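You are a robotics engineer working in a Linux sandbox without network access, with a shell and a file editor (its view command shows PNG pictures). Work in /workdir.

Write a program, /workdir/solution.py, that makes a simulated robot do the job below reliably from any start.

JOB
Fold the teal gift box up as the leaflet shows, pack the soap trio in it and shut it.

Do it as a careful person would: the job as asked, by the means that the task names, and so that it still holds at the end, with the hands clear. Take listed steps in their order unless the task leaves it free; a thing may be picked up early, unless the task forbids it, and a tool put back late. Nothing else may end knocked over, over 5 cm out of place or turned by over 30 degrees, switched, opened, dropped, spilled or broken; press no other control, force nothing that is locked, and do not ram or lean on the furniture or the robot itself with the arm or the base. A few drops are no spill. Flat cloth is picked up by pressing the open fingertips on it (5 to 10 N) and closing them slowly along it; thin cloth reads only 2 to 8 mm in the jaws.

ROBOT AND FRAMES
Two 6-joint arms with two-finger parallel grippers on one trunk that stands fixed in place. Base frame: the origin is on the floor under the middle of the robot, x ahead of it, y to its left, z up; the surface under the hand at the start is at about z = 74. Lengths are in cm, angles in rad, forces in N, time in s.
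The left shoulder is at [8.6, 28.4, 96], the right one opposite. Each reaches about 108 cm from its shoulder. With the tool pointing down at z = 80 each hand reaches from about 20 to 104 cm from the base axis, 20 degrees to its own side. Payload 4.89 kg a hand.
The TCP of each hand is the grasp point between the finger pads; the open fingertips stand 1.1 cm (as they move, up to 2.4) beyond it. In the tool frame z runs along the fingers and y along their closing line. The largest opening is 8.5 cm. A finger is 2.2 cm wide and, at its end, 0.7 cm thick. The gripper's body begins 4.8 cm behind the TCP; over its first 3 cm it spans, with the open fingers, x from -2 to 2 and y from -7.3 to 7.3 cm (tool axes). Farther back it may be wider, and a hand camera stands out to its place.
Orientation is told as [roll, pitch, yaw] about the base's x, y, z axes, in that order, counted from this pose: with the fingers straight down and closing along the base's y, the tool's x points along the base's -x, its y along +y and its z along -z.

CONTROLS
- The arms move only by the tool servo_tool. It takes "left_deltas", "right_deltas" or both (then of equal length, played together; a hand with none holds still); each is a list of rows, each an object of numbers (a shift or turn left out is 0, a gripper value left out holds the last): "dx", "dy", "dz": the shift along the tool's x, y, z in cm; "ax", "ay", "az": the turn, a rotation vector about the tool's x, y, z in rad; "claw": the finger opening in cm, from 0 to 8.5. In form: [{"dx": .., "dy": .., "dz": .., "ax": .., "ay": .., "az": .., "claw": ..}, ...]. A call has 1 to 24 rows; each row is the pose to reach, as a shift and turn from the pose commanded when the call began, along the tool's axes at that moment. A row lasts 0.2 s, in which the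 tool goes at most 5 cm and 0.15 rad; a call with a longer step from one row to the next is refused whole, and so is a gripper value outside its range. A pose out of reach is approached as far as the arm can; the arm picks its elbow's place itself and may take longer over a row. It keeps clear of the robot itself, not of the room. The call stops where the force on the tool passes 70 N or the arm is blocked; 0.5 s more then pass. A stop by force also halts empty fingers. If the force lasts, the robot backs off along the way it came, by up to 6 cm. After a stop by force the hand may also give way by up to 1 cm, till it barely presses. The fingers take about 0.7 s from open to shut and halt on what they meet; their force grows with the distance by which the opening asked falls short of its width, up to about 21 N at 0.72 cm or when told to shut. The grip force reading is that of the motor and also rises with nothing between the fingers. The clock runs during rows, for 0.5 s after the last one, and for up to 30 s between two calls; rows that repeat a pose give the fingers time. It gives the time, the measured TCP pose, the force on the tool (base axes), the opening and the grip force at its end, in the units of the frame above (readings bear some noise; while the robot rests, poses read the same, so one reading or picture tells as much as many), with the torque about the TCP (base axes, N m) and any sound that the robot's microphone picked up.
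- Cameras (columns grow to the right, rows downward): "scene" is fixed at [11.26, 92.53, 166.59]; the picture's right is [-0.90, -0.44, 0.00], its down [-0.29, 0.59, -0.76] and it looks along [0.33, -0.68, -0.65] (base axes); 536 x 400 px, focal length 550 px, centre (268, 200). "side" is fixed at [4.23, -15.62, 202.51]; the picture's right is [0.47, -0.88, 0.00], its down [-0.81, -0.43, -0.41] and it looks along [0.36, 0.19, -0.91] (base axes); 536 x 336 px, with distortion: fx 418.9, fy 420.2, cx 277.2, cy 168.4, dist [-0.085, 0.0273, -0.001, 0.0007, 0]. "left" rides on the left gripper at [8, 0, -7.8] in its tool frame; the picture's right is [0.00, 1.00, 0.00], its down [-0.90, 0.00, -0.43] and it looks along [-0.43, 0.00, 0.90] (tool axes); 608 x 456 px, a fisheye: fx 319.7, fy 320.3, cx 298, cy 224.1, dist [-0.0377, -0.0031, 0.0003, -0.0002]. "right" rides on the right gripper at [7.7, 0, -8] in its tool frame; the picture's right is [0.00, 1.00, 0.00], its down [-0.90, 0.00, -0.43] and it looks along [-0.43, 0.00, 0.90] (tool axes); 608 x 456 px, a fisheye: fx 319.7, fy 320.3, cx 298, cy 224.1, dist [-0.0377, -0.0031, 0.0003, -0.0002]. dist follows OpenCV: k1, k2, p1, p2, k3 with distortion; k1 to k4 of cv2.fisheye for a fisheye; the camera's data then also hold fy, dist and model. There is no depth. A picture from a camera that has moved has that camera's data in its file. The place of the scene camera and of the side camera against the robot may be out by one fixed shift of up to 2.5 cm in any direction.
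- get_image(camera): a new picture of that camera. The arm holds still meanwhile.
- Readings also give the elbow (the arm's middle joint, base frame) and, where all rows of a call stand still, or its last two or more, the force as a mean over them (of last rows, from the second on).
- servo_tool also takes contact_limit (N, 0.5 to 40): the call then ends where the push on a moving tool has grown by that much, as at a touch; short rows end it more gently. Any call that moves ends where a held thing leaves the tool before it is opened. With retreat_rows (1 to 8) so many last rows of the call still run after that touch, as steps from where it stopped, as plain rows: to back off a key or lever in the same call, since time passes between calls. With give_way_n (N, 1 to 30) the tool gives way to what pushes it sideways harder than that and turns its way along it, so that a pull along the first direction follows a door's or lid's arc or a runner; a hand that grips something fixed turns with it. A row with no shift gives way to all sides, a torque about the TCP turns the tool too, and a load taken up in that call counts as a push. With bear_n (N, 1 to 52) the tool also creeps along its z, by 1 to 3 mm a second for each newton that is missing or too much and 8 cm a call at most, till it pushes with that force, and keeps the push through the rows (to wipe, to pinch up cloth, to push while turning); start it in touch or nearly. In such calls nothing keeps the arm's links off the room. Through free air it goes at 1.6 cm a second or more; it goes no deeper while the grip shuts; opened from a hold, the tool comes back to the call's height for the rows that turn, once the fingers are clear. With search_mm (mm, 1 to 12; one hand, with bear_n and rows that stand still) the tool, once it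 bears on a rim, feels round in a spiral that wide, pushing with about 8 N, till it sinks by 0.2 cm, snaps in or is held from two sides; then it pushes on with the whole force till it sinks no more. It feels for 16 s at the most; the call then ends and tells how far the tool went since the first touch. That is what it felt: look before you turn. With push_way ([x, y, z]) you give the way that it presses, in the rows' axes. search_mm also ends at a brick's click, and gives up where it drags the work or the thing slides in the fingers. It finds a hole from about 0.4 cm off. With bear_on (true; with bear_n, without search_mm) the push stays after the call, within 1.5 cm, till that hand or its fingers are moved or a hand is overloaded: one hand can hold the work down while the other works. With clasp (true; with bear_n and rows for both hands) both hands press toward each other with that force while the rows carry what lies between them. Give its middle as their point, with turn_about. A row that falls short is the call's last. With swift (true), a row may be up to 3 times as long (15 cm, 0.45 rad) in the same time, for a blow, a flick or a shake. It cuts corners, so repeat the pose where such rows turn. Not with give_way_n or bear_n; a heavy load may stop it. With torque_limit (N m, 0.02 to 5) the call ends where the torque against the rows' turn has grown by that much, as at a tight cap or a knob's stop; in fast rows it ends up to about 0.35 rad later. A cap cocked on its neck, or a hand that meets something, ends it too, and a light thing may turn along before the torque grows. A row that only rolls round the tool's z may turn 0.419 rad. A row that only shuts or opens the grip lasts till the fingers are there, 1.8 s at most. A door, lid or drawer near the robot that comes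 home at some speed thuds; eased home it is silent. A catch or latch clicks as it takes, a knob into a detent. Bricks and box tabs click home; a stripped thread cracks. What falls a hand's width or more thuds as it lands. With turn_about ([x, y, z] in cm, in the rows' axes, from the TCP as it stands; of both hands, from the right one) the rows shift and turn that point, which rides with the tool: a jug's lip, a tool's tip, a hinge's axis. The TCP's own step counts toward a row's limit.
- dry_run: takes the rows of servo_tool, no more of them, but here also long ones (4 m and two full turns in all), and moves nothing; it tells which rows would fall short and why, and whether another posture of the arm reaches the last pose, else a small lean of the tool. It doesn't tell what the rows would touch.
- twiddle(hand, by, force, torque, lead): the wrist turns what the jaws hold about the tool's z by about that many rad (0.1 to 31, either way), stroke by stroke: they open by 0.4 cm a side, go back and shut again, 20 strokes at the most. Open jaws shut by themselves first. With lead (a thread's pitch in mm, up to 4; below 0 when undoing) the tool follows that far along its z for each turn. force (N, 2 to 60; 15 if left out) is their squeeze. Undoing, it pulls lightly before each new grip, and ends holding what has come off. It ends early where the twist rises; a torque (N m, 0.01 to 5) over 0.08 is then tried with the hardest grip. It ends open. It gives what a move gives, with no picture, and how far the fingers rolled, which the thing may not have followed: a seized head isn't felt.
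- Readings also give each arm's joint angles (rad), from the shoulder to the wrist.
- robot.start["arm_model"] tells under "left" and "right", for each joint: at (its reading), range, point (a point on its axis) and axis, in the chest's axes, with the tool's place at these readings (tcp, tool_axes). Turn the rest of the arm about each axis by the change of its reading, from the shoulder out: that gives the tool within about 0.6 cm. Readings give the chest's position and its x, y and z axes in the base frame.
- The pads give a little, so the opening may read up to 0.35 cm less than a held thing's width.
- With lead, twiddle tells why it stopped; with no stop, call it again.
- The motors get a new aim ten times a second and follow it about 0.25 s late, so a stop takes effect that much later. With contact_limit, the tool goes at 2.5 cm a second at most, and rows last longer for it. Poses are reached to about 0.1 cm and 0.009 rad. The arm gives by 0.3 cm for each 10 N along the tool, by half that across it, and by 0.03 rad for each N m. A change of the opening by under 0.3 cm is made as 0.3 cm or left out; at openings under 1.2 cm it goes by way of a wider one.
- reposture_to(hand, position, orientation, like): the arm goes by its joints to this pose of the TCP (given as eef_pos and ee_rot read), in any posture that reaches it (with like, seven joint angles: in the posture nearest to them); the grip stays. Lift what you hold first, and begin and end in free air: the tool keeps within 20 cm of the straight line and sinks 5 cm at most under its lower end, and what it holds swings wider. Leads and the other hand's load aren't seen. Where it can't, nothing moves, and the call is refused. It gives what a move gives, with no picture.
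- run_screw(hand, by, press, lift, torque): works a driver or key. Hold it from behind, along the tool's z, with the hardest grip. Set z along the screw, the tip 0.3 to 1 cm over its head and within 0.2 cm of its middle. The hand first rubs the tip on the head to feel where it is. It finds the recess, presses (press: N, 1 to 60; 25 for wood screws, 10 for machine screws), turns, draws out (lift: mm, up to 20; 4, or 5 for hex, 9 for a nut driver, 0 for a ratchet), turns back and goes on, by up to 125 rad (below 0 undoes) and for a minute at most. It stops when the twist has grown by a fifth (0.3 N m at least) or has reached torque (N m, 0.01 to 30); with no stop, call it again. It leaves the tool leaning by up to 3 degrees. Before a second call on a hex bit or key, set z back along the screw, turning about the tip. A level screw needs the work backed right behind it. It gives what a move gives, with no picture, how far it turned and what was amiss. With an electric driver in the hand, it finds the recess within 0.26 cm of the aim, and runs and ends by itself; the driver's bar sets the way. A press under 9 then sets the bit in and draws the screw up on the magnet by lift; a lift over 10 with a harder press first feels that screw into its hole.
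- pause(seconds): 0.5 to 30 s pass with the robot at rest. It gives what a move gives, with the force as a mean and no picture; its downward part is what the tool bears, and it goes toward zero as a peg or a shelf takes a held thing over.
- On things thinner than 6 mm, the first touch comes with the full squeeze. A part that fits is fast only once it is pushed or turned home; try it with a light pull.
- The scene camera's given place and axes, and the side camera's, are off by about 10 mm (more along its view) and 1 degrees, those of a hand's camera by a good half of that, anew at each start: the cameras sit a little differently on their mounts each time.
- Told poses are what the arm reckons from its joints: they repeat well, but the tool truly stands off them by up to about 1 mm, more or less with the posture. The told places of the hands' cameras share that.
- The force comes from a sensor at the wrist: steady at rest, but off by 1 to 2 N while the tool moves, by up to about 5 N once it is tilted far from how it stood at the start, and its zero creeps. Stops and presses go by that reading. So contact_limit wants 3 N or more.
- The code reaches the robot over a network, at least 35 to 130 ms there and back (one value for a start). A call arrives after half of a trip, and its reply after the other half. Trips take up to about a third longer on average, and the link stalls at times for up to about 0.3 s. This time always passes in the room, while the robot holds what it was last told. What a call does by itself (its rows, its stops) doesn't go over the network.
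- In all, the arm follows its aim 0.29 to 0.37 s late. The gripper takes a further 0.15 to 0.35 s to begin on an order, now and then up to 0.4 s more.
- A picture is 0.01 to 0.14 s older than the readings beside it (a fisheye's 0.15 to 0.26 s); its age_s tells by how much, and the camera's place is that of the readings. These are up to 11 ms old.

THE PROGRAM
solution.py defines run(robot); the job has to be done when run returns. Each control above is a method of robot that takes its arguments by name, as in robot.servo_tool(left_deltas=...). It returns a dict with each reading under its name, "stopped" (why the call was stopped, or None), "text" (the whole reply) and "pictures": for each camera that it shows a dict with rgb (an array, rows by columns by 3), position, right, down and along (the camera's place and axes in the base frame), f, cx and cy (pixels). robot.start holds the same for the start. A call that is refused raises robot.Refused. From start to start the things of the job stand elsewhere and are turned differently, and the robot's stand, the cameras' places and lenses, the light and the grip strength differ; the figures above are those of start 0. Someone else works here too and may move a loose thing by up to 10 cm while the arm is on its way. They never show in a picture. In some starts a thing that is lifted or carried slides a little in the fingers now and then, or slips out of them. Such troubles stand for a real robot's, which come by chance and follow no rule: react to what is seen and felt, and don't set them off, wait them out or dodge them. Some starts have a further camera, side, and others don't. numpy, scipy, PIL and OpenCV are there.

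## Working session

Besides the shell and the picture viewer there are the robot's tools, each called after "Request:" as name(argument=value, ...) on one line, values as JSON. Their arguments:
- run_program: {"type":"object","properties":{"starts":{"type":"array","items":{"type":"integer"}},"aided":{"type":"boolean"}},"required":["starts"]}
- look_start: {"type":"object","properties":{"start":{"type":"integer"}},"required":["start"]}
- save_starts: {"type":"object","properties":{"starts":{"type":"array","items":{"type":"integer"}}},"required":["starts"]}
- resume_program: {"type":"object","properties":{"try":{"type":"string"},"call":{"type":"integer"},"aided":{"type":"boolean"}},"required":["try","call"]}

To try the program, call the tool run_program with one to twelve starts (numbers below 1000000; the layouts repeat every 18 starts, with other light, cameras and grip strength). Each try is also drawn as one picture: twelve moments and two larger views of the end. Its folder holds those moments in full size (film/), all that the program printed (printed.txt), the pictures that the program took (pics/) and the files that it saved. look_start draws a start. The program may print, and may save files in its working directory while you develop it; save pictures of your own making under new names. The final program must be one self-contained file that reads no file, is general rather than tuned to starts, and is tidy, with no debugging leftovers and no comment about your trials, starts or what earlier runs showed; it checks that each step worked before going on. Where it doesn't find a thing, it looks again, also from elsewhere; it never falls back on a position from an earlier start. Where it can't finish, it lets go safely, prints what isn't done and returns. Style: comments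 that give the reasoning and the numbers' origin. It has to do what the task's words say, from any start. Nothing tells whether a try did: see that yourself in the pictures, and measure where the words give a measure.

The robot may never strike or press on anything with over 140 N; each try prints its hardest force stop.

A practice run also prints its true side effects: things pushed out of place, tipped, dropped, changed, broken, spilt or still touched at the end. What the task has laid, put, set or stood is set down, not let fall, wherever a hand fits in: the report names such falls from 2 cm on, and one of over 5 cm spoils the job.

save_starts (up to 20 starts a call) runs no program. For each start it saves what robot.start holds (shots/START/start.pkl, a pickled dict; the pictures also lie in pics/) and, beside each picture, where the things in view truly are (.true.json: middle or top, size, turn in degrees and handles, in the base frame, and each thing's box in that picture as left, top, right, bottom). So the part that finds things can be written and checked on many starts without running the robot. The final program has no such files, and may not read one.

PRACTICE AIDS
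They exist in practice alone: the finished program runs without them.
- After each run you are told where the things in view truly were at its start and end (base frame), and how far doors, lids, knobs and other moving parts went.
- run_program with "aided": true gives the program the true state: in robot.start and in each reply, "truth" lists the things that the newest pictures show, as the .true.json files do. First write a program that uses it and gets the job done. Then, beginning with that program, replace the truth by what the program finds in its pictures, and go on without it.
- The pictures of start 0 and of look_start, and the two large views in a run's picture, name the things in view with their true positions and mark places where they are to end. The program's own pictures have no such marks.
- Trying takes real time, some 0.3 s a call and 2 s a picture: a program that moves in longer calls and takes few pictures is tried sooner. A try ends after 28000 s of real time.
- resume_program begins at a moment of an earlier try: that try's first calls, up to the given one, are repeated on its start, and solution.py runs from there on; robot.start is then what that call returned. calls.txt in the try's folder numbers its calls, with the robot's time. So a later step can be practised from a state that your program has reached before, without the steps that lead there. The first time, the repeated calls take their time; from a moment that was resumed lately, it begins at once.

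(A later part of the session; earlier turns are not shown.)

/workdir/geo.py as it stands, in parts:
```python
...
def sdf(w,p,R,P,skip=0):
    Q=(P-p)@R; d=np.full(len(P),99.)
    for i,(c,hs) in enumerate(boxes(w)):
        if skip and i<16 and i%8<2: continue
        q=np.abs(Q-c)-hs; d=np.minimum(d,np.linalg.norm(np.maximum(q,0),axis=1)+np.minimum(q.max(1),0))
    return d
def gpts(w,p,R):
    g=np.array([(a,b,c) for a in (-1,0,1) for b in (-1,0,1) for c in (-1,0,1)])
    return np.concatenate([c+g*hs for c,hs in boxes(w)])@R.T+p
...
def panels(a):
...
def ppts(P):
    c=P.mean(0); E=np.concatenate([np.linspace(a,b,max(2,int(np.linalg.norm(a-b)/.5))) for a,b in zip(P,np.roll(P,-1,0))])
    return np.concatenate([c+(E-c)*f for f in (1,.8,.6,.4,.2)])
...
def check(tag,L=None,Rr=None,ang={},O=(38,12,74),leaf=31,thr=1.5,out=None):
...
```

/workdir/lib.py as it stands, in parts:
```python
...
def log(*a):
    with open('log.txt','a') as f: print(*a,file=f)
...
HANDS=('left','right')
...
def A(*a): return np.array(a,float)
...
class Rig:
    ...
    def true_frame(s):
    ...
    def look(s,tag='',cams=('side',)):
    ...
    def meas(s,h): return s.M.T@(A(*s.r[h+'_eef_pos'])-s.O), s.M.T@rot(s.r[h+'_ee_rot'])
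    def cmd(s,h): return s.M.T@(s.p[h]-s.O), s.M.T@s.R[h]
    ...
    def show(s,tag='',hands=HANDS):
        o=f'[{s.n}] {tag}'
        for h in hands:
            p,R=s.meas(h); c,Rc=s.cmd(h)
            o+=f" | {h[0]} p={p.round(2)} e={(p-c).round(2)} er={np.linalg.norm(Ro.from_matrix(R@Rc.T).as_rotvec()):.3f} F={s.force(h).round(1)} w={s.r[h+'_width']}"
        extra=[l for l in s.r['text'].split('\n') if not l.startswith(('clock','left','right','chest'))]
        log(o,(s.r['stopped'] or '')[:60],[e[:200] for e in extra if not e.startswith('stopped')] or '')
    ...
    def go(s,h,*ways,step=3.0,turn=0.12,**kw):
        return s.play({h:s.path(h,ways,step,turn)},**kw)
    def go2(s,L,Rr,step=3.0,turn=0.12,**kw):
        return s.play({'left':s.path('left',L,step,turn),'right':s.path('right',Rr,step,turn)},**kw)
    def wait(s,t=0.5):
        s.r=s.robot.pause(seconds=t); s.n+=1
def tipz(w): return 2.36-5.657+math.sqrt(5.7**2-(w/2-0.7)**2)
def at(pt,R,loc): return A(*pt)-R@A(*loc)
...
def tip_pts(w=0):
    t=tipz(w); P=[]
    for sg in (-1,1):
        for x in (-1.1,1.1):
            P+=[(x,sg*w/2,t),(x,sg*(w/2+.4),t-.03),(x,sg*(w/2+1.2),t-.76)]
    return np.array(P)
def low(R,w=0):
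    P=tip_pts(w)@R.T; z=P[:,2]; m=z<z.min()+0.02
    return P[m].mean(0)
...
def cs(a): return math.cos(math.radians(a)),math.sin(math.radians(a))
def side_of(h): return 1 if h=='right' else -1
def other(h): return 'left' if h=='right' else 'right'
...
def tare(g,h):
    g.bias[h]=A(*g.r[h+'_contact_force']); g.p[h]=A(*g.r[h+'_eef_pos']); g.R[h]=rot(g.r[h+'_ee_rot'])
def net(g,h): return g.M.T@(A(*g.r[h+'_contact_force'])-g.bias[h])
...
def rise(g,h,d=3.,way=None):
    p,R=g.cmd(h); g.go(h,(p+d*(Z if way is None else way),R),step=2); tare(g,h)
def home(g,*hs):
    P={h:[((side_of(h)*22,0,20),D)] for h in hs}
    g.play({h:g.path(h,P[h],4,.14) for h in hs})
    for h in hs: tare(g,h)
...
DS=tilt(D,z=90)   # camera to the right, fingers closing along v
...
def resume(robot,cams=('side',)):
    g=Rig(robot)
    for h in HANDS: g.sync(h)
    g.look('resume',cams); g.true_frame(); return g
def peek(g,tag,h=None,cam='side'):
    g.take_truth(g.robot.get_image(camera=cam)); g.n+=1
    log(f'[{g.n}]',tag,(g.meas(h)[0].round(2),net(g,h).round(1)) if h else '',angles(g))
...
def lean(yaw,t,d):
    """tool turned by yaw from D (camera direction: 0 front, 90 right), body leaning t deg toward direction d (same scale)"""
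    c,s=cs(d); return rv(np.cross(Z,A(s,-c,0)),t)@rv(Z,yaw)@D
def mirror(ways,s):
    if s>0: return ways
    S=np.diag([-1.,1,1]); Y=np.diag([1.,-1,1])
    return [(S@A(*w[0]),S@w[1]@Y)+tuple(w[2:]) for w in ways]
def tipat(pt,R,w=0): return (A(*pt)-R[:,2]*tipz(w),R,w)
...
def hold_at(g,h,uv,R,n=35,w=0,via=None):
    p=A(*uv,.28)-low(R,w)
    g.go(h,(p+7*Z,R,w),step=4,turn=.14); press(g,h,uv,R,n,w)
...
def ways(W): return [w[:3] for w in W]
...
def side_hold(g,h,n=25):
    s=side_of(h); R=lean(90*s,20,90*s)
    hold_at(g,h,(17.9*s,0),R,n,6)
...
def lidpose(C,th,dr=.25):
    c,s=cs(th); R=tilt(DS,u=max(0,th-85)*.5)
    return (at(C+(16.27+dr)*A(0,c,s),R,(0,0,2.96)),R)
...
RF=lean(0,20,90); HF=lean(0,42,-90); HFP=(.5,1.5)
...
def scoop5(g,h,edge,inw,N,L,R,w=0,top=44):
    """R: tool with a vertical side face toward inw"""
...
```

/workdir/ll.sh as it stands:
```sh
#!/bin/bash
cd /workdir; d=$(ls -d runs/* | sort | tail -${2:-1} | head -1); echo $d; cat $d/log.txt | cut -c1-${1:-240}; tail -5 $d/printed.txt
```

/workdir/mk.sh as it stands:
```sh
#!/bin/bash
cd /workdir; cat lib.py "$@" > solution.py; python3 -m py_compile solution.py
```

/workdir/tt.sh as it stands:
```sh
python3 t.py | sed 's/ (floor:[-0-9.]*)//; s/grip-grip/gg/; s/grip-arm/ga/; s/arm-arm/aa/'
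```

```bash
cd /workdir && cat >> lib.py <<'EOF'
HF=lean(0,42,-100); HB=lean(0,40,-80); HBP=(-3.5,-2); HP=lean(-90,28,-135); H1=lean(-40,26,-70)
def front_ways(v0,e):
    W=[]
    for th,r in ((70,3.2),(90,3.6),(110,4.0),(125,4.2),(135,4.2),(143,4.2),(150,4.2),(155,4.2)):
        c,s=cs(th); W.append((at(A(2.7,v0-r*c-.14*s,.14+r*s-.14*c)+(V*-.6 if th==70 else 0),RF,e),RF,0,th))
    return W
def do_front(g):
    h='right'
    hold_at(g,'left',(0,3),HF,45)
    g.go(h,((10,-13,10),RF,0),step=4,turn=.14)
    e,E=scoop5(g,h,(2.7,-10.93),V,20,5.3,RF)
    W=ways(front_ways(E[1]+5.3,e))
    g.go(h,*W,step=.7); peek(g,'front',h); g.wait(10); peek(g,'held',h)
    g.go(h,*W[::-1][1:],step=1.5); g.go(h,((4,-12,7),),((16,-10,14),)); peek(g,'front rest',h)
    rise(g,'left',8)
def do_tuck(g):
    h='right'; R=D
    hold_at(g,"left",(-3,16),lean(0,45,-75),45)
    g.go(h,((16,22,14),D,0),step=4,turn=.14)
    e,E=scoop5(g,h,(0,26.55),-V,20,4.63,R)
    v0=E[1]-4.63
    g.go(h,(at((0,v0+1.8,3.1),R,e),R),(at((0,v0-1.3,3.1),R,e),R),step=.7); peek(g,'tuck',h); g.wait(3)
    g.go(h,((0,v0+5,7),R),((12,24,14),R)); peek(g,'tuck rest',h)
    return v0
def backpress(C,th,r=4.3,up=0):
    c,s=cs(th); return (C+A(-3,r*c+.14*s,r*s-.14*c+up)-low(HP),HP,0)
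def do_lift(g,v0):
    h='right'
    rise(g,'left',9); hold_at(g,'left',HBP,HB,35)
    P=A(0,v0,3.1)
    g.go(h,(P+9*Z+.4*V,DS,8.5),(P+.4*V,DS),step=3,turn=.14); tare(g,h)
    g.go(h,(P+.2*V,DS,6),(P+.1*V,DS,4),(P,DS,2),(P,DS,0),(P,DS,0),(P,DS,0)); g.show('pinched',[h])
    C=A(0,v0-16.27,.14)
    g.go(h,*[lidpose(C,th) for th in range(5,116,5)],step=1.5); peek(g,'lift',h)
    p,R=g.cmd('left'); g.go('left',(p+A(-1,0,4),R),(p+A(-14,-2,12),R),step=2); peek(g,'free',h)
    g.go2([((-22,4,14),HP,0)],[lidpose(C,th) for th in (120,125,130,135)],step=2); peek(g,'135',h)
    g.look('',('side','left')); log(g.M.T@(A(*g.new['teal gift box']['centre'])-g.O))
    g.go('left',(backpress(C,135)[0]+A(-6,5,8),HP),backpress(C,135,up=1.5)); tare(g,'left')
    g.go('left',backpress(C,133),step=.5); peek(g,'touch','left')
    for th in (140,146,152):
        g.go2([backpress(C,th+2)],[lidpose(C,th,.1)],step=99); peek(g,str(th),'left'); g.show()
    g.wait(10); peek(g,'held','left')
    g.go2([backpress(C,135)],[lidpose(C,135,.1)],step=99)
    g.go('left',backpress(C,135,up=2),(backpress(C,135)[0]+A(-8,6,9),HP),((-24,4,16),)); peek(g,'left off',h)
    g.go(h,*[lidpose(C,th,.1) for th in range(130,89,-10)],step=3); p,R=g.cmd(h); peek(g,'90',h)
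    g.go(h,(p,R,8.5),(p,R,8.5),(p+7*Z,R),(p+7*Z+20*U,R)); peek(g,'let go',h)
EOF
cat > t.py <<'EOF'
from geo import *
def hp(uv,R,w=0): return (A(*uv,.28)-low(R,w),R,w)
e=RF.T@low(RF); e[0]=1.1*np.sign(RF[:,0]@V)
for O in ((30,0,74),(45,0,74)):
  k=dict(O=O,leaf=32.5)
  check('scoop',L=hp((0,3),HF),Rr=(at((2.7,-11.7,0),RF,e),RF,0),**k)
  for w in front_ways(-5.63,e)[1::3]: check('F',L=hp((0,3),HF),Rr=w[:3],ang={'F':w[3],'LFe':min(0,(140-w[3])*2.7)},**k)
  C=A(0,5.65,.14)
  for th in (0,60,115): check('B%d'%th,L=hp(HBP,HB),Rr=lidpose(C,th)+(0.3,),ang={'F':90,'B':th,'tuck':max(90-th,-15)},**k)
  for th in (135,152): check('B%d'%th,L=backpress(C,th),Rr=lidpose(C,th)+(0.3,),ang={'F':90,'B':th,'tuck':-30},**k)
EOF
./tt.sh
```

```text
scoop: l[ floor:1.2] r[ lim 0.21 beam:0.2] gg 5.7 ga 10.2 aa 14.6
F: l[ floor:1.2] r[ lim 0.29 F:1.1 (F:-0.0)] gg 4.9 ga 8.0 aa 12.5
F: l[ floor:1.2] r[ (F:-0.0)] gg 3.2 ga 6.5 aa 11.3
F: l[ floor:1.2 F:1.3] r[ (F:-0.1)] gg 2.2 ga 5.9 aa 10.7
B0: l[ lim 0.16 beam:2.5] r[ tuck:0.0 (tuck:-0.2)] gg 13.2 ga 16.7 aa 19.5
B60: l[ lim 0.16 beam:2.5] r[ tuck:0.2 (tuck:-0.1)] gg 12.1 ga 14.6 aa 19.3
B115: l[ lim 0.16 lid:-0.2 (lid:-0.2) tuck:0.9 Lw:-1.6 (Lw:-1.6) beam:2.5] r[ tuck:0.3 (tuck:-0.4)] gg 4.6 ga 8.2 aa 13.8
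B135: l[ (B:-0.3) (lid:-0.4)] r[ tuck:0.3 (tuck:-0.8)] gg 5.2 ga 6.8 aa 9.2
B152: l[ (B:-0.1) (lid:-0.1)] r[ tuck:0.2 (tuck:-0.2) beam:3.0] gg 7.7 ga 10.4 aa 13.6
scoop: l[ floor:1.2] r[] gg 5.7 ga 10.2 aa 13.9
F: l[ floor:1.2] r[ F:1.1 (F:-0.0)] gg 4.9 ga 7.6 aa 11.9
F: l[ floor:1.2] r[ (F:-0.0)] gg 3.2 ga 6.5 aa 11.2
F: l[ floor:1.2 F:1.3] r[ (F:-0.1)] gg 2.2 ga 5.9 aa 10.7
B0: l[] r[ tuck:0.0 (tuck:-0.2)] gg 13.2 ga 16.5 aa 19.0
B60: l[] r[ tuck:0.2 (tuck:-0.1)] gg 12.1 ga 14.6 aa 19.4
B115: l[ lid:-0.2 (lid:-0.2) tuck:0.9 Lw:-1.6 (Lw:-1.6)] r[ tuck:0.3 (tuck:-0.4)] gg 4.6 ga 8.2 aa 13.5
B135: l[ (B:-0.3) (lid:-0.4)] r[ tuck:0.3 (tuck:-0.8)] gg 5.2 ga 6.5 aa 8.8
B152: l[ (B:-0.1) (lid:-0.1)] r[ tuck:0.2 (tuck:-0.2)] gg 7.7 ga 10.3 aa 13.4
```

```bash
cd /workdir && cat > t.py <<'EOF'
from geo import *
import itertools
def hp(uv,R,w=0): return (A(*uv,.28)-low(R,w),R,w)
C=A(0,5.65,.14)
for B in (110,118):
  PP=np.concatenate([ppts(P) for k,P in panels(dict(F=90,B=B,lid=6,tuck=-15)).items() if k in ('F','LFe','B','lid','Lw','LBe','tuck')])
  res=[]; GP=gpts(.3,*lidpose(C,B))
  for yaw,t,d,u,v in itertools.product((20,0,-20,-40,-90),(35,42,50),(-90,-75,-60,-45),(-3,-6),(-1,-2,-3)):
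    p,R,w=hp((u,v),lean(yaw,t,d))
    a=sdf(0,p,R,PP).min()-.14; b=sdf(0,p,R,GP).min(); c=gpts(0,p,R)[27*16:,2].min()
    res.append((round(min(a,b-.5,c-1.5),2),round(a,2),round(b,2),round(c,1),yaw,t,d,u,v))
  res.sort(reverse=True); print(B)
  for r in res[:6]: print(r)
EOF
./tt.sh | sed 's/np.float64//g'
```

```text
110
((0.05), (0.05), (6.08), (2.8), 0, 42, -45, -6, -1)
((-0.15), (-0.15), (5.25), (4.3), 0, 35, -45, -6, -2)
((-0.2), (-0.2), (6.7), (1.9), -20, 42, -45, -6, -1)
((-0.23), (-0.23), (4.23), (1.9), -20, 42, -45, -3, -1)
((-0.27), (-0.27), (5.72), (3.5), -20, 35, -45, -6, -2)
((-0.27), (-0.27), (4.47), (2.8), 0, 42, -45, -3, -1)
118
((-0.54), (-0.54), (5.35), (2.8), -90, 42, -45, -6, -3)
((-0.61), (-0.61), (5.41), (1.7), -40, 42, -45, -6, -3)
((-0.62), (-0.62), (6.29), (1.9), -20, 42, -45, -6, -3)
((-0.62), (-0.62), (5.15), (1.7), -40, 42, -45, -6, -2)
((-0.63), (-0.63), (6.95), (1.0), -90, 50, -45, -6, -3)
((-0.63), (-0.63), (5.19), (1.0), -90, 50, -45, -3, -3)
```

```bash
cd /workdir && cat >> lib.py <<'EOF'
HB=lean(0,35,-80); HBP=(-3,-2)
def do_lift(g,v0):
    h='right'
    rise(g,'left',9); hold_at(g,'left',HBP,HB,35)
    P=A(0,v0,3.1)
    g.go(h,(P+9*Z+.4*V,DS,8.5),(P+.4*V,DS),step=3,turn=.14); tare(g,h)
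    g.go(h,(P+.2*V,DS,6),(P+.1*V,DS,4),(P,DS,2),(P,DS,0),(P,DS,0),(P,DS,0)); g.show('pinched',[h])
    C=A(0,v0-16.27,.14)
    g.go(h,*[lidpose(C,th) for th in range(5,86,5)],step=1.5); peek(g,'lift',h); g.wait(3)
    g.go(h,*[lidpose(C,th,.1) for th in range(75,44,-10)],step=3); peek(g,'neutral',h)
    rise(g,'left',7); g.go('left',((-15,-2,10),)); side_hold(g,'left',40); peek(g,'side hold',h)
    g.go(h,*[lidpose(C,th) for th in range(50,131,5)],lidpose(C,135,0),step=1.5); peek(g,'135',h)
    rise(g,'left',6); peek(g,'free',h)
    g.go('left',((-18,6,13),HP,0),turn=.14)
    g.look('',('side','left')); log(g.M.T@(A(*g.new['teal gift box']['centre'])-g.O))
    g.go('left',(backpress(C,135)[0]+A(-6,5,8),HP),backpress(C,135,up=1.5)); tare(g,'left')
    g.go('left',backpress(C,133),step=.5); peek(g,'touch','left')
    for th in (140,146,152):
        g.go2([backpress(C,th+2)],[lidpose(C,th,.1)],step=99); peek(g,str(th),'left'); g.show()
    g.wait(10); peek(g,'held','left')
    g.go2([backpress(C,135)],[lidpose(C,135,.1)],step=99)
    g.go('left',backpress(C,135,up=2),(backpress(C,135)[0]+A(-8,6,9),HP),((-24,4,16),)); peek(g,'left off',h)
    g.go(h,*[lidpose(C,th,.1) for th in range(130,89,-10)],step=3); p,R=g.cmd(h); peek(g,'90',h)
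    g.go(h,(p,R,8.5),(p,R,8.5),(p+7*Z,R),(p+7*Z+20*U,R)); peek(g,'let go',h)
EOF
cat > t.py <<'EOF'
from geo import *
def hp(uv,R,w=0): return (A(*uv,.28)-low(R,w),R,w)
C=A(0,5.65,.14)
check('B',L=hp(HBP,HB),Rr=lidpose(C,85)+(0.3,),ang={'F':90,'B':82,'lid':6},O=(30,0,74))
EOF
./tt.sh; cat > e1.py <<'EOF'
def run(robot):
    g=resume(robot)
    do_front(g); g.look('',('side','right')); g.true_frame()
    do_lift(g,do_tuck(g))
    home(g,*HANDS); g.look('end',('side','left','right'))
EOF
./mk.sh e1.py
```

```text
B: l[ lim 0.20 beam:2.7] r[ tuck:0.3 (tuck:-0.3)] gg 7.5 ga 9.8 aa 15.5
```

Request:
resume_program(try="018_start1", call=24, aided=true)

```text
start 1: the program ran to its end; ended at 178 s after 85 calls; force stops 0; side effects: none; picture: runs/032_start1/film.png
truly, at the start (base frame, cm): teal gift box middle [39.3, 22.1, 74.1], turned -88.0 degrees; soap trio middle [49.3, -8.7, 75.4], turned -147.0 degrees; teal gift box inside top [39.7, 22.1, 74.3], turned -88.0 degrees; teal gift box right lid wing middle [56.1, 12.5, 74.1], turned to 0.0 degrees (shut 90.0, open 0.0); teal gift box right back ear middle [47.8, 10.9, 74.1], turned to 0.0 degrees (shut 90.0, open 0.0); leaflet middle [81.5, 4.7, 87.3], turned -91.0 degrees; teal gift box left lid wing middle [55.5, 32.7, 74.1], turned to 0.0 degrees (shut 90.0, open 0.0); teal gift box left back ear middle [47.1, 33.8, 74.1], turned to 0.0 degrees (shut 90.0, open 0.0); teal gift box left inner wall middle [38.8, 40.0, 74.1], turned to 0.0 degrees (shut 90.0, open 0.0); teal gift box right inner wall middle [39.8, 4.2, 74.1], turned to 0.0 degrees (shut 90.0, open 0.0); teal gift box right wall top middle [39.7, 7.2, 74.1], turned to 0.0 degrees (shut 90.0, open 0.0); teal gift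 box left wall top middle [38.8, 37.1, 74.1], turned to 0.0 degrees (shut 90.0, open 0.0); teal gift box right outer wall middle [39.6, 10.1, 74.1], turned to -0.0 degrees (shut 90.0, open 0.0); teal gift box left outer wall middle [38.9, 34.1, 74.1], turned to -0.0 degrees (shut 90.0, open 0.0); teal gift box lid middle [55.7, 22.6, 74.1], turned to -0.0 degrees (shut 90.0, open 0.0); teal gift box back wall middle [47.6, 22.4, 74.1], turned to -0.0 degrees (shut 90.0, open 0.0)
truly, at the end (base frame, cm): teal gift box middle [40.0, 3.8, 74.1], turned -88.0 degrees; soap trio middle [52.1, -31.1, 75.4], turned -90.0 degrees; teal gift box inside top [40.4, 3.8, 74.3], turned -88.0 degrees; teal gift box left lid wing middle [45.9, 14.2, 85.0], turned to 0.4 degrees (shut 90.0, open 0.0); teal gift box right lid wing middle [46.7, -6.0, 85.0], turned to 0.1 degrees (shut 90.0, open 0.0); teal gift box left inner wall middle [39.3, 21.7, 74.2], turned to -0.2 degrees (shut 90.0, open 0.0); teal gift box right inner wall middle [40.7, -14.1, 74.2], turned to 0.2 degrees (shut 90.0, open 0.0); teal gift box left wall top middle [39.4, 18.8, 74.2], turned to -0.0 degrees (shut 90.0, open 0.0); teal gift box left back ear middle [45.7, 15.5, 76.6], turned to -8.8 degrees (shut 90.0, open 0.0); teal gift box right wall top middle [40.6, -11.2, 74.2], turned to -0.2 degrees (shut 90.0, open 0.0); teal gift box right back ear middle [46.7, -7.4, 76.6], turned to -8.8 degrees (shut 90.0, open 0.0); teal gift box left outer wall middle [39.5, 15.8, 74.2], turned to 0.2 degrees (shut 90.0, open 0.0); teal gift box right outer wall middle [40.5, -8.2, 74.2], turned to 0.1 degrees (shut 90.0, open 0.0); teal gift box tuck flap middle [46.6, 4.1, 92.7], turned to 2.5 degrees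 (shut 90.0, open 0.0); teal gift box left front ear middle [31.4, 14.9, 74.4], turned to 0.1 degrees (shut 90.0, open 0.0); teal gift box right front ear middle [32.3, -8.0, 74.4], turned to 0.0 degrees (shut 90.0, open 0.0)
truly, parts that move: teal gift box right lid wing turns from 90 (shut) to 0 (open) degrees: 0 at the start, 0 to 0.1 on the way, 0.1 at the end; teal gift box right back ear turns from 90 (shut) to 0 (open) degrees: 0 at the start, -21.3 to 0.1 on the way, -8.8 at the end; teal gift box left lid wing turns from 90 (shut) to 0 (open) degrees: 0 at the start, 0 to 0.4 on the way, 0.4 at the end; teal gift box left back ear turns from 90 (shut) to 0 (open) degrees: 0 at the start, -21.3 to 0.1 on the way, -8.8 at the end; teal gift box left inner wall turns from 90 (shut) to 0 (open) degrees: 0 at the start, -0.3 to 4 on the way, -0.2 at the end; teal gift box right inner wall turns from 90 (shut) to 0 (open) degrees: 0 at the start, 0 to 0.2 on the way, 0.2 at the end; teal gift box right wall top turns from 90 (shut) to 0 (open) degrees: 0 at the start, -0.2 to 0 on the way, -0.2 at the end; teal gift box left wall top turns from 90 (shut) to 0 (open) degrees: 0 at the start, -0.2 to 2.7 on the way, -0 at the end
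```

```bash
cd /workdir && ./ll.sh 200 | sed 's/array//g'
```

```text
runs/032_start1
[1] LOOK resume: ([39.9, 3.8, 74.2], -88.0, 0) F=0 B=0 LFe=0 RFe=0 LBe=0 RBe=0 Lo=0 Lt=0 Li=-0 Ro=0 Rt=-0 Ri=0 Lw=0
 edge at 0.22 z 0.07 0.03 [  0.2 -14.6   9.7]
  scooped [0.06 2.22 3.69] [ 0.1 -0.3 -0.7]
[13] front (([ 3.17, -2.52,  4.35]), ([-0.3, -0.4,  0.2])) F=6
[15] held (([ 3.17, -2.52,  4.36]), ([-0.3, -0.6,  0.2])) F=6
[18] front rest (([16.02, -9.69, 14.  ]), ([-0.6,  0.4,  0.2])) F=6
[21] LOOK : ([40.2, 3.8, 74.2], -88.0, 0) F=6 B=0 LFe=0 RFe=0 LBe=0 RBe=0 Lo=0 Lt=0 Li=0 Ro=0 Rt=-0 Ri=0 lid=-0
 edge at 0.04 z 0.04 0.06 [-2.7 19.1  2.2]
  scooped [ 0.01 -1.61  3.59] [-0.3 13.7  8.3]
[33] tuck (([ 0.  , 21.45,  5.28]), ([-0.2,  4.8,  0. ])) tuck=122
[36] tuck rest (([11.97, 23.58, 13.74]), ([-0.9, -0.4, -0.4])) tuck=69
[43] pinched | r p=[ 0.02 21.88  3.16] e=[ 0.02 -0.    0.06] er=0.005 F=[ 0.7 -2.3  0.4] w=0.28  
[45] lift (([ 0.04,  7.17, 19.54]), ([ -1.5,   0.5, -12.1])) F=6 B=79 lid=6 tuck=4
[48] neutral (([-0.06, 17.07, 14.83]), ([-1.9, -7.6, -7.7])) F=6 B=44 lid=2 tuck=43
[55] side hold (([ 0.05, 17.28, 15.  ]), ([-1.2, -1.6, -1.6])) F=6 B=44 Lo=-3 Lt=1 Li=2 lid=2 tuck=44
[58] 135 (([ 0.1 , -7.05, 14.71]), ([-0.4,  3.6, -0.4])) F=6 B=132 Lo=-4 Lt=2 Li=3 lid=5 tuck=-22
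[60] free (([ 0.01, -7.18, 15.12]), ([0.2, 0.3, 1. ])) F=6 B=128 lid=5 tuck=-18
[63] LOOK : ([39.3, 3.8, 74.1], -88.0, 0) F=6 B=128 LFe=0 RFe=0 LBe=0 Lo=0 Lt=-0 Li=-0 Ro=0 lid=5 Lw=0 Rw=0 tuck=-18
[-0.05385465 -0.85854509  0.1       ]
[66] touch (([-2.73,  3.25,  6.02]), ([-0.1,  0.3,  1.6])) F=6 B=129 lid=3 tuck=-17
[68] 140 (([-2.75,  2.84,  5.64]), ([0.8, 1.8, 4.2])) F=6 B=136 LBe=-1 RBe=-1 lid=1 tuck=-19
[68]  | l p=[-2.75  2.84  5.64] e=[0.01 0.07 0.19] er=0.002 F=[0.1 1.8 4.9] w=0.0 | r p=[ 0.04 -8.37 14.16] e=[ 0.04 -0.07  0.87] er=0.007 F=[-0.4 -0.1  2. ] w=0.28  
[70] 146 (([-2.75,  2.65,  5.4 ]), ([-1.2,  3.2,  7.2])) F=6 B=139 LBe=-4 RBe=-4 lid=5 tuck=-23
[70]  | l p=[-2.75  2.65  5.4 ] e=[0.01 0.15 0.31] er=0.003 F=[-1.9  3.3  7.9] w=0.0 | r p=[ 0.07 -9.64 12.79] e=[ 0.07 -0.18  0.95] er=0.007 F=[ 0.  -2.2  3.6] w=0.28  
[72] 152 (([-2.75,  2.48,  5.22]), ([ 0.3,  4.5, 11.1])) F=6 B=142 LBe=-10 RBe=-10 lid=9 tuck=-28
[72]  | l p=[-2.75  2.48  5.22] e=[0.01 0.21 0.51] er=0.003 F=[-0.4  4.5 11.8] w=0.0 | r p=[  0.07 -10.7   11.28] e=[ 0.07 -0.22  0.99] er=0.006 F=[-1.2 -4.6  5.2] w=0.32  
[74] held (([-2.77,  2.35,  5.02]), ([0.9, 2.3, 7.6])) F=6 B=145 LBe=-21 RBe=-21 lid=4 tuck=-27
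[77] left off (([ 0.13, -7.19, 14.94]), ([ 0.2, -0.3,  1.9])) F=6 B=131 LBe=-9 lid=2 tuck=-18
[79] 90 (([ 0.04,  5.43, 19.86]), ([ 0.4, -0.1, -0.8])) F=6 B=87 LBe=-9 RBe=-9 lid=2 tuck=2
[81] let go (([20.05,  5.48, 26.92]), ([-0.3, -0.5,  0.4])) B=86 LBe=-9 RBe=-9 lid=1 tuck=2
[85] LOOK end: ([40.0, 3.8, 74.1], -88.0, 0) LFe=0 RFe=0 LBe=-9 RBe=-9 Lo=0 Lt=-0 Li=-0 Ro=0 Rt=-0 Ri=0 Lw=0 Rw=0 tuck=2
```

```bash
cd /workdir && cat >> lib.py <<'EOF'
def scoop5(g,h,edge,inw,N,L,R,w=0,top=44):
    """R: tool with a vertical side face toward inw"""
    e=R.T@low(R,w); e[0]=1.1*np.sign(R[:,0]@inw); E=A(edge[0],edge[1],0); z=None
    for k in range(3):
        p=at(E-inw*.8,R,e)
        g.go(h,(p+6*Z,R,w),(p+.5*Z,R),(p+.5*Z,R),turn=.14); tare(g,h)
        if z is None:
            g.go(h,(p-.5*Z,R),step=.1,contact_limit=3); z=g.meas(h)[0][2]+.03*net(g,h)[2]*0
        p[2]=z-.12
        g.go(h,(p,R),(p+.7*inw,R),step=.3); p=p+.7*inw
        for i in range(8):
            F=net(g,h); C=-F@inw-.4*max(F[2],0)
            log('   step',((g.meas(h)[0]+R@e-E)@inw).round(2),F.round(1))
            if C>N-2: break
            p=p+inw*min(.35,max(.06,(N-C)*.025)); g.go(h,(p,R))
        q=g.meas(h)[0]; p[2]=z
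        g.go(h,*[(p+L*(inw*(1-cs(a)[0])+Z*cs(a)[1])+inw*min(.1,.008*a),R) for a in range(4,top+1,4)],step=.5)
        log('  scooped',(g.meas(h)[0]-q).round(2),net(g,h).round(1),'z',round(z+(R@e)[2],2))
        if L>6 or -net(g,h)@inw>3: return e,q+R@e
        g.go(h,(g.cmd(h)[0]+2*Z,R)); N+=3
    raise RuntimeError('scoop')
EOF
sed -i 's/g.go2(\[backpress(C,th+2)\],\[lidpose(C,th,.1)\],step=99)/g.go2([backpress(C,th+(th-138)*.7)],[lidpose(C,th-3,.1)],step=99)/' lib.py; ./mk.sh e1.py
```

```text
(no output)
```

Request:
resume_program(try="018_start1", call=24, aided=true)

```text
start 1: the program ran to its end; ended at 198 s after 103 calls; force stops 0; side effects: none; picture: runs/033_start1/film.png
truly, at the start (base frame, cm): teal gift box middle [39.3, 22.1, 74.1], turned -88.0 degrees; soap trio middle [49.3, -8.7, 75.4], turned -147.0 degrees; teal gift box inside top [39.7, 22.1, 74.3], turned -88.0 degrees; teal gift box right lid wing middle [56.1, 12.5, 74.1], turned to 0.0 degrees (shut 90.0, open 0.0); teal gift box right back ear middle [47.8, 10.9, 74.1], turned to 0.0 degrees (shut 90.0, open 0.0); leaflet middle [81.5, 4.7, 87.3], turned -91.0 degrees; teal gift box left lid wing middle [55.5, 32.7, 74.1], turned to 0.0 degrees (shut 90.0, open 0.0); teal gift box left back ear middle [47.1, 33.8, 74.1], turned to 0.0 degrees (shut 90.0, open 0.0); teal gift box left inner wall middle [38.8, 40.0, 74.1], turned to 0.0 degrees (shut 90.0, open 0.0); teal gift box right inner wall middle [39.8, 4.2, 74.1], turned to 0.0 degrees (shut 90.0, open 0.0); teal gift box right wall top middle [39.7, 7.2, 74.1], turned to 0.0 degrees (shut 90.0, open 0.0); teal gift box left wall top middle [38.8, 37.1, 74.1], turned to 0.0 degrees (shut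 90.0, open 0.0); teal gift box right outer wall middle [39.6, 10.1, 74.1], turned to -0.0 degrees (shut 90.0, open 0.0); teal gift box left outer wall middle [38.9, 34.1, 74.1], turned to -0.0 degrees (shut 90.0, open 0.0); teal gift box lid middle [55.7, 22.6, 74.1], turned to -0.0 degrees (shut 90.0, open 0.0); teal gift box back wall middle [47.6, 22.4, 74.1], turned to -0.0 degrees (shut 90.0, open 0.0)
truly, at the end (base frame, cm): teal gift box middle [40.6, 3.7, 74.1], turned -87.0 degrees; soap trio middle [52.1, -31.1, 75.4], turned -90.0 degrees; teal gift box inside top [41.0, 3.7, 74.3], turned -87.0 degrees; teal gift box left lid wing middle [45.5, 14.1, 85.1], turned to 0.4 degrees (shut 90.0, open 0.0); teal gift box right lid wing middle [46.7, -6.1, 85.1], turned to 0.1 degrees (shut 90.0, open 0.0); teal gift box left inner wall middle [39.5, 21.6, 74.2], turned to -0.0 degrees (shut 90.0, open 0.0); teal gift box right inner wall middle [41.6, -14.2, 74.2], turned to 0.2 degrees (shut 90.0, open 0.0); teal gift box left wall top middle [39.7, 18.6, 74.2], turned to 0.2 degrees (shut 90.0, open 0.0); teal gift box right wall top middle [41.4, -11.3, 74.2], turned to -0.2 degrees (shut 90.0, open 0.0); teal gift box left front ear middle [33.2, 14.5, 76.7], turned to -26.2 degrees (shut 90.0, open 0.0); teal gift box left back ear middle [46.7, 15.3, 76.7], turned to -26.7 degrees (shut 90.0, open 0.0); teal gift box right front ear middle [34.5, -7.9, 76.7], turned to -26.2 degrees (shut 90.0, open 0.0); teal gift box right back ear middle [48.0, -7.1, 76.7], turned to -26.7 degrees (shut 90.0, open 0.0); teal gift box left outer wall middle [39.8, 15.6, 74.2], turned to 0.1 degrees (shut 90.0, open 0.0); teal gift box right outer wall middle [41.3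, -8.3, 74.2], turned to 0.1 degrees (shut 90.0, open 0.0); teal gift box tuck flap middle [46.0, 4.0, 92.7], turned to 0.8 degrees (shut 90.0, open 0.0)
truly, parts that move: teal gift box right lid wing turns from 90 (shut) to 0 (open) degrees: 0 at the start, 0 to 0.1 on the way, 0.1 at the end; teal gift box right back ear turns from 90 (shut) to 0 (open) degrees: 0 at the start, -52.6 to 0.1 on the way, -26.7 at the end; teal gift box left lid wing turns from 90 (shut) to 0 (open) degrees: 0 at the start, 0 to 0.4 on the way, 0.4 at the end; teal gift box left back ear turns from 90 (shut) to 0 (open) degrees: 0 at the start, -52.6 to 0.2 on the way, -26.7 at the end; teal gift box left inner wall turns from 90 (shut) to 0 (open) degrees: 0 at the start, 0 to 2.4 on the way, -0 at the end; teal gift box right inner wall turns from 90 (shut) to 0 (open) degrees: 0 at the start, 0 to 0.2 on the way, 0.2 at the end; teal gift box right wall top turns from 90 (shut) to 0 (open) degrees: 0 at the start, -0.2 to 0 on the way, -0.2 at the end; teal gift box left wall top turns from 90 (shut) to 0 (open) degrees: 0 at the start, -0.1 to 1.6 on the way, 0.2 at the end
```

```bash
cd /workdir && ./ll.sh 170 | sed 's/array//g'; tail -1 runs/033*/calls.txt
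```

```text
runs/033_start1
[1] LOOK resume: ([39.9, 3.8, 74.2], -88.0, 0) F=0 B=0 LFe=0 RFe=0 LBe=0 RBe=0 Lo=0 Lt=0 Li=-0 Ro=0 Rt=-0 Ri=0 Lw=0
   step -0.11 [ 0.4 -1.3  2.4]
   step 0.01 [ 0.3 -9.1  3.6]
   step 0.09 [  0.1 -16.4   8.1]
   step 0.23 [  1.8 -17.5   6.2]
   step 0.25 [  0.5 -20.5   9.1]
   step 0.39 [  1.4 -20.7   6.4]
  scooped [-0.04  2.17  3.66] [-0.2 -0.3 -0.7] z 0.07
   step -0.12 [ 1.1 -1.6  2.1]
   step 0.21 [ 0.1 -2.   2.1]
   step 0.51 [ 1.  -4.2  2.3]
   step 0.55 [  1.  -13.    4.2]
   step 0.59 [ -0.  -19.6   5.5]
   step 0.63 [  1.5 -22.6   6.1]
   step 0.64 [  1.3 -23.    6.4]
   step 0.77 [  1.7 -22.1   6.3]
  scooped [-0.09  2.25  3.7 ] [-0.8 -6.1 -0.1] z 0.07
[29] front (([ 3.09, -2.57,  4.83]), ([  2.2, -14.6,  13.5])) F=147 LFe=-27 RFe=-27
[31] held (([ 3.07, -2.36,  4.49]), ([ 0.1, -7.3,  4.9])) F=152 LFe=-50 RFe=-50
[34] front rest (([15.94, -9.99, 13.98]), ([-0.5,  0.2, -1.4])) F=90 LFe=-26 RFe=-26
[37] LOOK : ([40.3, 3.8, 74.2], -87.0, 0) F=90 B=0 LFe=-26 RFe=-26 LBe=0 RBe=0 Lo=0 Lt=0 Li=0 Ro=0 Rt=-0 Ri=0 lid=-0
   step -0.16 [-0.9  2.   2.4]
   step -0.0 [-1.3  7.6  1.4]
   step 0.03 [-3.7 16.9 -0.3]
   step 0.04 [-2.6 19.  -0.5]
  scooped [ 0.02 -1.57  3.57] [-1.9 11.5  5.9] z 0.03
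[51] tuck (([ 0.06, 21.85,  5.47]), ([ 0.1,  5.4, -0.6])) F=90 tuck=114
[54] tuck rest (([11.9 , 23.95, 13.99]), ([ 0. ,  0. , -0.4])) F=90 tuck=64
[61] pinched | r p=[-0.   21.89  3.19] e=[-0.    0.01  0.09] er=0.004 F=[-1.8  1.5  0.8] w=0.28  
[63] lift (([ 0.05,  7.2 , 19.33]), ([-5.6,  1.5, -8.2])) F=90 B=80 LFe=-26 RFe=-26 lid=7 tuck=3
[66] neutral (([ 0.11, 17.19, 14.66]), ([ 0.5, -1.6, -1.8])) F=90 B=43 LFe=-26 RFe=-26 lid=2 tuck=44
[73] side hold (([ 0.1 , 17.22, 14.74]), ([-0.7,  0.2, -0.4])) F=90 B=44 LFe=-26 lid=2 tuck=44
[76] 135 (([ 0.2 , -7.05, 14.47]), ([-0.3,  2.7,  0. ])) F=90 B=132 LFe=-26 RFe=-26 Lo=-1 Li=1 lid=5 tuck=-22
[78] free (([ 0.17, -7.06, 14.5 ]), ([-0.2,  0.2,  1.9])) F=90 B=131 LFe=-26 RFe=-26 lid=5 tuck=-21
[81] LOOK : ([40.2, 3.6, 74.1], -87.0, 0) F=90 B=131 LFe=-26 RFe=-26 LBe=0 Lo=0 Lt=0 Li=-0 Ro=0 lid=5 Lw=0 Rw=0 tuck=-21
[ 0.15307268 -0.12871968  0.1       ]
[84] touch (([-2.71,  3.3 ,  6.08]), ([-0.2,  0.8,  4.2])) F=90 B=135 LFe=-26 RFe=-26 LBe=-1 RBe=-1 lid=-1 tuck=-19
[86] 140 (([-2.73,  3.02,  5.86]), ([0.6, 2.4, 8.3])) F=90 B=138 LFe=-26 RFe=-26 LBe=-3 RBe=-3 lid=-2 tuck=-20
[86]  | l p=[-2.73  3.02  5.86] e=[0.03 0.22 0.37] er=0.004 F=[0.2 2.4 8.8] w=0.0 | r p=[ 0.23 -7.59 14.17] e=[0.23 0.06 0.21] er=0.009 F=[-0.9  0.2  0.4] w=0.32  
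[88] 146 (([-2.75,  2.78,  5.54]), ([ 0.1,  5.8, 16.1])) F=90 B=142 LFe=-26 RFe=-26 LBe=-9 RBe=-9 tuck=-23
[88]  | l p=[-2.75  2.78  5.54] e=[0.01 0.42 0.68] er=0.008 F=[-0.3  5.8 16.6] w=0.0 | r p=[ 0.23 -8.87 12.85] e=[0.23 0.03 0.27] er=0.008 F=[-1.1 -0.2  1.5] w=0.28  
[90] 152 (([-2.75,  2.55,  5.26]), ([ 0. ,  5.9, 26.8])) F=90 B=146 LFe=-26 RFe=-26 LBe=-19 RBe=-19 lid=3 tuck=-27
[90]  | l p=[-2.75  2.55  5.26] e=[0.01 0.52 1.09] er=0.008 F=[-0.4  5.9 27.3] w=0.0 | r p=[ 0.23 -9.96 11.41] e=[0.23 0.03 0.33] er=0.008 F=[ 0.8 -0.6  2. ] w=0.28  
[92] held (([-2.74,  2.24,  4.66]), ([-0.9,  1.5, 12.9])) F=90 B=154 LFe=-26 RFe=-26 LBe=-53 RBe=-53 lid=-9 tuck=-24
[95] left off (([ 0.21, -7.28, 14.65]), ([-0.2,  0.8,  0.9])) F=90 B=133 LFe=-26 RFe=-26 LBe=-27 lid=2 tuck=-19
[97] 90 (([ 0.15,  5.5 , 19.65]), ([-0.6, -0.3, -0.5])) F=90 B=90 LFe=-26 LBe=-27 RBe=-27 lid=1 tuck=1
[99] let go (([20.21,  5.51, 26.6 ]), ([-0.4,  0.2,  0. ])) B=90 LFe=-26 LBe=-27 RBe=-27 lid=1 tuck=1
[103] LOOK end: ([40.6, 3.7, 74.1], -87.0, 0) LFe=-26 RFe=-26 LBe=-27 RBe=-27 Lo=0 Lt=0 Li=-0 Ro=0 Rt=-0 Ri=0 Lw=0 Rw=0 tuck=1
127 198.2 s get_image
```

```bash
cd /workdir && cat >> lib.py <<'EOF'
def ear_ways(sv,top=160):
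    W=[]; z=1.6; H=A(8.99,sv*5.7,z)
    for ph in (-50,-20,10,40,70,100,130,top):
        c,s=cs(ph); r=np.interp(ph,(0,60,120),(3.9,3.6,3.4)); d=A(c,-sv*s,0); n=A(s,sv*c,0)
        f=lambda *v:np.interp(ph,(0,90,170),v)
        R=D if sv<0 else lean(f(120,75,0),f(42,35,25),f(120,75,0))
        off=1.1*abs(R[:,0]@n)+1.2*abs(R[:,1]@n)+.14
        W.append(tipat(H+r*d+off*n,R)+(ph,))
    return W
def do_ear(g,h,sv):
    s=side_of(h); W=mirror(ways(ear_ways(sv)),s); p,R,_=W[0]
    g.go(h,(p-R[:,2]*9+A(s*2,sv*2,0),R,0),(p+A(0,sv*.7,0),R),step=4,turn=.14); tare(g,h)
    g.go(h,*W,step=1.2); peek(g,'ear top',h,other(h)); g.wait(3)
    p,R,_=W[-1]; q=p+A(-s*1.5,-sv*2.2,0)
    g.go(h,(q,R),(q-R[:,2]*8,R),(q-R[:,2]*8+A(s*13,0,1),R),step=3); peek(g,'ear rest',h,other(h))
def nudge(g,h='right'):
    P=A(3,-5.77-1.1-4.2/math.tan(math.radians(89)),4.2)
    g.go(h,tipat(P+A(0,-3,6),D),tipat(P-3*V,D),turn=.14); g.go(h,tipat(P,D),step=.6); g.go(h,tipat(P-2*V,D),tipat(P+A(14,-2,6),D))
    R=lean(135,40,135); P=A(6,5.79+11/math.tan(math.radians(88)),11); e=tip_pts()[np.argmin(tip_pts()@R.T@V)]
    g.go(h,(at(P+A(13,5,2),R,e),R),(at(P+5*V,R,e),R),turn=.14); g.go(h,(at(P,R,e),R),step=.8); g.go(h,(at(P+3*V,R,e),R),(at(P+A(14,3,2),R,e),R))
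    peek(g,'nudged',h,other(h))
def lead(u,z,w,R=D):
    return (A(u+w/2,-1.2,z+tipz(w)),R,w)
def side_ways():
    W=[tipat((14.5,-1.2,9),DS),tipat((13,-1.2,9.2),D),lead(13,9.2,6)]
    W+=[lead(u,z,6) for u,z in ((9.5,9.4),(7.5,9),(6,7.6),(5,5.9),(4.9,4.4))]
    W+=[lead(5.1,3.6,4.6),lead(5.4,2.2,4.2),lead(6.2,1.2,3.3),lead(7.4,.9,2.1),lead(8.5,.9,.95)]
    return W
def do_side(g,h,cam=None):
    s=side_of(h); R=mirror([(Z,DS)],s)[0][1]; cam=cam or other(h)
    g.go(h,((s*24,0,14),R,0),step=4,turn=.14)
    e,E=scoop5(g,h,(s*20.35,0),-U*s,10,11.03,R,top=48); peek(g,'scooped',h,cam)
    for k,w in enumerate(mirror(side_ways(),s)):
        g.go(h,w,step=.8); peek(g,'side %d w=%s %s'%(k,g.r[h+'_width'],[l for l in g.r['text'].split('\n') if 'sound' in l or 'click' in l]),h,cam)
EOF
cat > t.py <<'EOF'
from geo import *
def hp(uv,R,w=0): return (A(*uv,.28)-low(R,w),R,w)
SH=hp((-17.9,0),lean(-90,20,-90),6)
for sv in (1,):
  for p,R,w,ph in ear_ways(sv):
    check(f'ear {sv} {ph}',L=SH,Rr=(p,R,w),ang={'F':90,'B':90,('RFe' if sv<0 else 'RBe'):max(ph,-26),('RFe' if sv>0 else 'RBe'):(88 if sv<0 else -26)},O=(30,0,74),leaf=32)
EOF
./tt.sh; cat > e1.py <<'EOF'
def run(robot):
    g=resume(robot,('left','right'))
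    for h in HANDS:
        side_hold(g,other(h),40)
        do_ear(g,h,1); do_ear(g,h,-1)
        if h=='right': nudge(g)
        rise(g,other(h),8); home(g,*HANDS); g.look('ears',('left','right')); g.true_frame()
    hold_at(g,'left',(-3,-1),H1,30); do_side(g,'right')
    p,R=g.cmd('right'); g.go('right',(p,R,3),(p,R,3),(p+8*Z,R)); rise(g,'left',8); home(g,*HANDS); g.look('side',('left','right'))
EOF
./mk.sh e1.py
```

```text
ear 1 -50: l[ lim 0.10 (Li:0.0) self:3.8] r[ RBe:1.4 table:2.4] gg 25.8 ga 31.0 aa 35.8
ear 1 -20: l[ lim 0.10 (Li:0.0) self:3.8] r[ (RBe:0.1) table:2.4] gg 27.4 ga 32.3 aa 37.1
ear 1 10: l[ lim 0.10 (Li:0.0) self:3.8] r[ (RBe:0.3) table:2.6] gg 28.0 ga 32.8 aa 37.5
ear 1 40: l[ lim 0.10 (Li:0.0) self:3.8] r[ lim 0.24 Rw:1.4] gg 27.7 ga 32.4 aa 36.7
ear 1 70: l[ lim 0.10 (Li:0.0) self:3.8] r[ lim 0.11 (RBe:0.2) Rw:0.3 self:4.6] gg 26.5 ga 30.6 aa 34.7
ear 1 100: l[ lim 0.10 (Li:0.0) self:3.8] r[ lim 0.08 (RBe:0.1) Rw:1.4 self:3.0] gg 23.9 ga 27.3 aa 31.5
ear 1 130: l[ lim 0.10 (Li:0.0) self:3.8] r[ lim 0.18 (RBe:0.1) beam:3.0] gg 19.1 ga 23.1 aa 26.7
ear 1 160: l[ lim 0.10 (Li:0.0) self:3.8] r[ (RBe:0.0) lid:1.0 Rw:0.9 beam:3.3] gg 14.8 ga 18.2 aa 21.5
```

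Request:
resume_program(try="033_start1", call=127, aided=true)

```text
start 1: the program ran to its end; ended at 354 s after 93 calls; force stops 0; side effects: none; picture: runs/034_start1/film.png
truly, at the start (base frame, cm): teal gift box middle [39.3, 22.1, 74.1], turned -88.0 degrees; soap trio middle [49.3, -8.7, 75.4], turned -147.0 degrees; teal gift box inside top [39.7, 22.1, 74.3], turned -88.0 degrees; teal gift box right lid wing middle [56.1, 12.5, 74.1], turned to 0.0 degrees (shut 90.0, open 0.0); teal gift box right back ear middle [47.8, 10.9, 74.1], turned to 0.0 degrees (shut 90.0, open 0.0); leaflet middle [81.5, 4.7, 87.3], turned -91.0 degrees; teal gift box left lid wing middle [55.5, 32.7, 74.1], turned to 0.0 degrees (shut 90.0, open 0.0); teal gift box left back ear middle [47.1, 33.8, 74.1], turned to 0.0 degrees (shut 90.0, open 0.0); teal gift box left inner wall middle [38.8, 40.0, 74.1], turned to 0.0 degrees (shut 90.0, open 0.0); teal gift box right inner wall middle [39.8, 4.2, 74.1], turned to 0.0 degrees (shut 90.0, open 0.0); teal gift box right wall top middle [39.7, 7.2, 74.1], turned to 0.0 degrees (shut 90.0, open 0.0); teal gift box left wall top middle [38.8, 37.1, 74.1], turned to 0.0 degrees (shut 90.0, open 0.0); teal gift box right outer wall middle [39.6, 10.1, 74.1], turned to -0.0 degrees (shut 90.0, open 0.0); teal gift box left outer wall middle [38.9, 34.1, 74.1], turned to -0.0 degrees (shut 90.0, open 0.0); teal gift box lid middle [55.7, 22.6, 74.1], turned to -0.0 degrees (shut 90.0, open 0.0); teal gift box back wall middle [47.6, 22.4, 74.1], turned to -0.0 degrees (shut 90.0, open 0.0)
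truly, at the end (base frame, cm): teal gift box middle [40.7, 3.7, 74.1], turned -87.0 degrees; soap trio middle [52.1, -31.1, 75.4], turned -90.0 degrees; teal gift box inside top [41.1, 3.7, 74.3], turned -87.0 degrees; teal gift box right lid wing middle [47.5, -6.1, 85.0], turned to 0.1 degrees (shut 90.0, open 0.0); teal gift box left lid wing middle [46.3, 14.1, 85.0], turned to 0.4 degrees (shut 90.0, open 0.0); teal gift box left inner wall middle [39.6, 21.6, 74.2], turned to 0.3 degrees (shut 90.0, open 0.0); teal gift box right inner wall middle [41.7, -14.2, 74.2], turned to -1.5 degrees (shut 90.0, open 0.0); teal gift box left wall top middle [39.8, 18.6, 74.2], turned to -0.3 degrees (shut 90.0, open 0.0); teal gift box right wall top middle [41.5, -11.3, 74.2], turned to 0.9 degrees (shut 90.0, open 0.0); teal gift box left back ear middle [43.5, 12.9, 76.8], turned to 88.5 degrees (shut 90.0, open 0.0); teal gift box right back ear middle [44.5, -5.1, 76.8], turned to 89.4 degrees (shut 90.0, open 0.0); teal gift box left front ear middle [37.0, 12.5, 76.7], turned to 89.2 degrees (shut 90.0, open 0.0); teal gift box right front ear middle [38.0, -5.5, 76.7], turned to 89.1 degrees (shut 90.0, open 0.0); teal gift box left outer wall middle [40.0, 15.7, 74.2], turned to 0.0 degrees (shut 90.0, open 0.0); teal gift box right outer wall middle [41.4, -8.3, 74.2], turned to 0.3 degrees (shut 90.0, open 0.0); teal gift box tuck flap middle [47.2, 4.1, 92.7], turned to 0.8 degrees (shut 90.0, open 0.0)
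truly, parts that move: teal gift box right lid wing turns from 90 (shut) to 0 (open) degrees: 0 at the start, 0 to 0.1 on the way, 0.1 at the end; teal gift box right back ear turns from 90 (shut) to 0 (open) degrees: 0 at the start, -52.6 to 155.6 on the way, 89.4 at the end; teal gift box left lid wing turns from 90 (shut) to 0 (open) degrees: 0 at the start, 0 to 0.4 on the way, 0.4 at the end; teal gift box left back ear turns from 90 (shut) to 0 (open) degrees: 0 at the start, -52.6 to 154.8 on the way, 88.5 at the end; teal gift box left inner wall turns from 90 (shut) to 0 (open) degrees: 0 at the start, 0 to 2.4 on the way, 0.3 at the end; teal gift box right inner wall turns from 90 (shut) to 0 (open) degrees: 0 at the start, -1.5 to 0.4 on the way, -1.5 at the end; teal gift box right wall top turns from 90 (shut) to 0 (open) degrees: 0 at the start, -0.4 to 0.9 on the way, 0.9 at the end; teal gift box left wall top turns from 90 (shut) to 0 (open) degrees: 0 at the start, -0.3 to 1.6 on the way, -0.3 at the end
```

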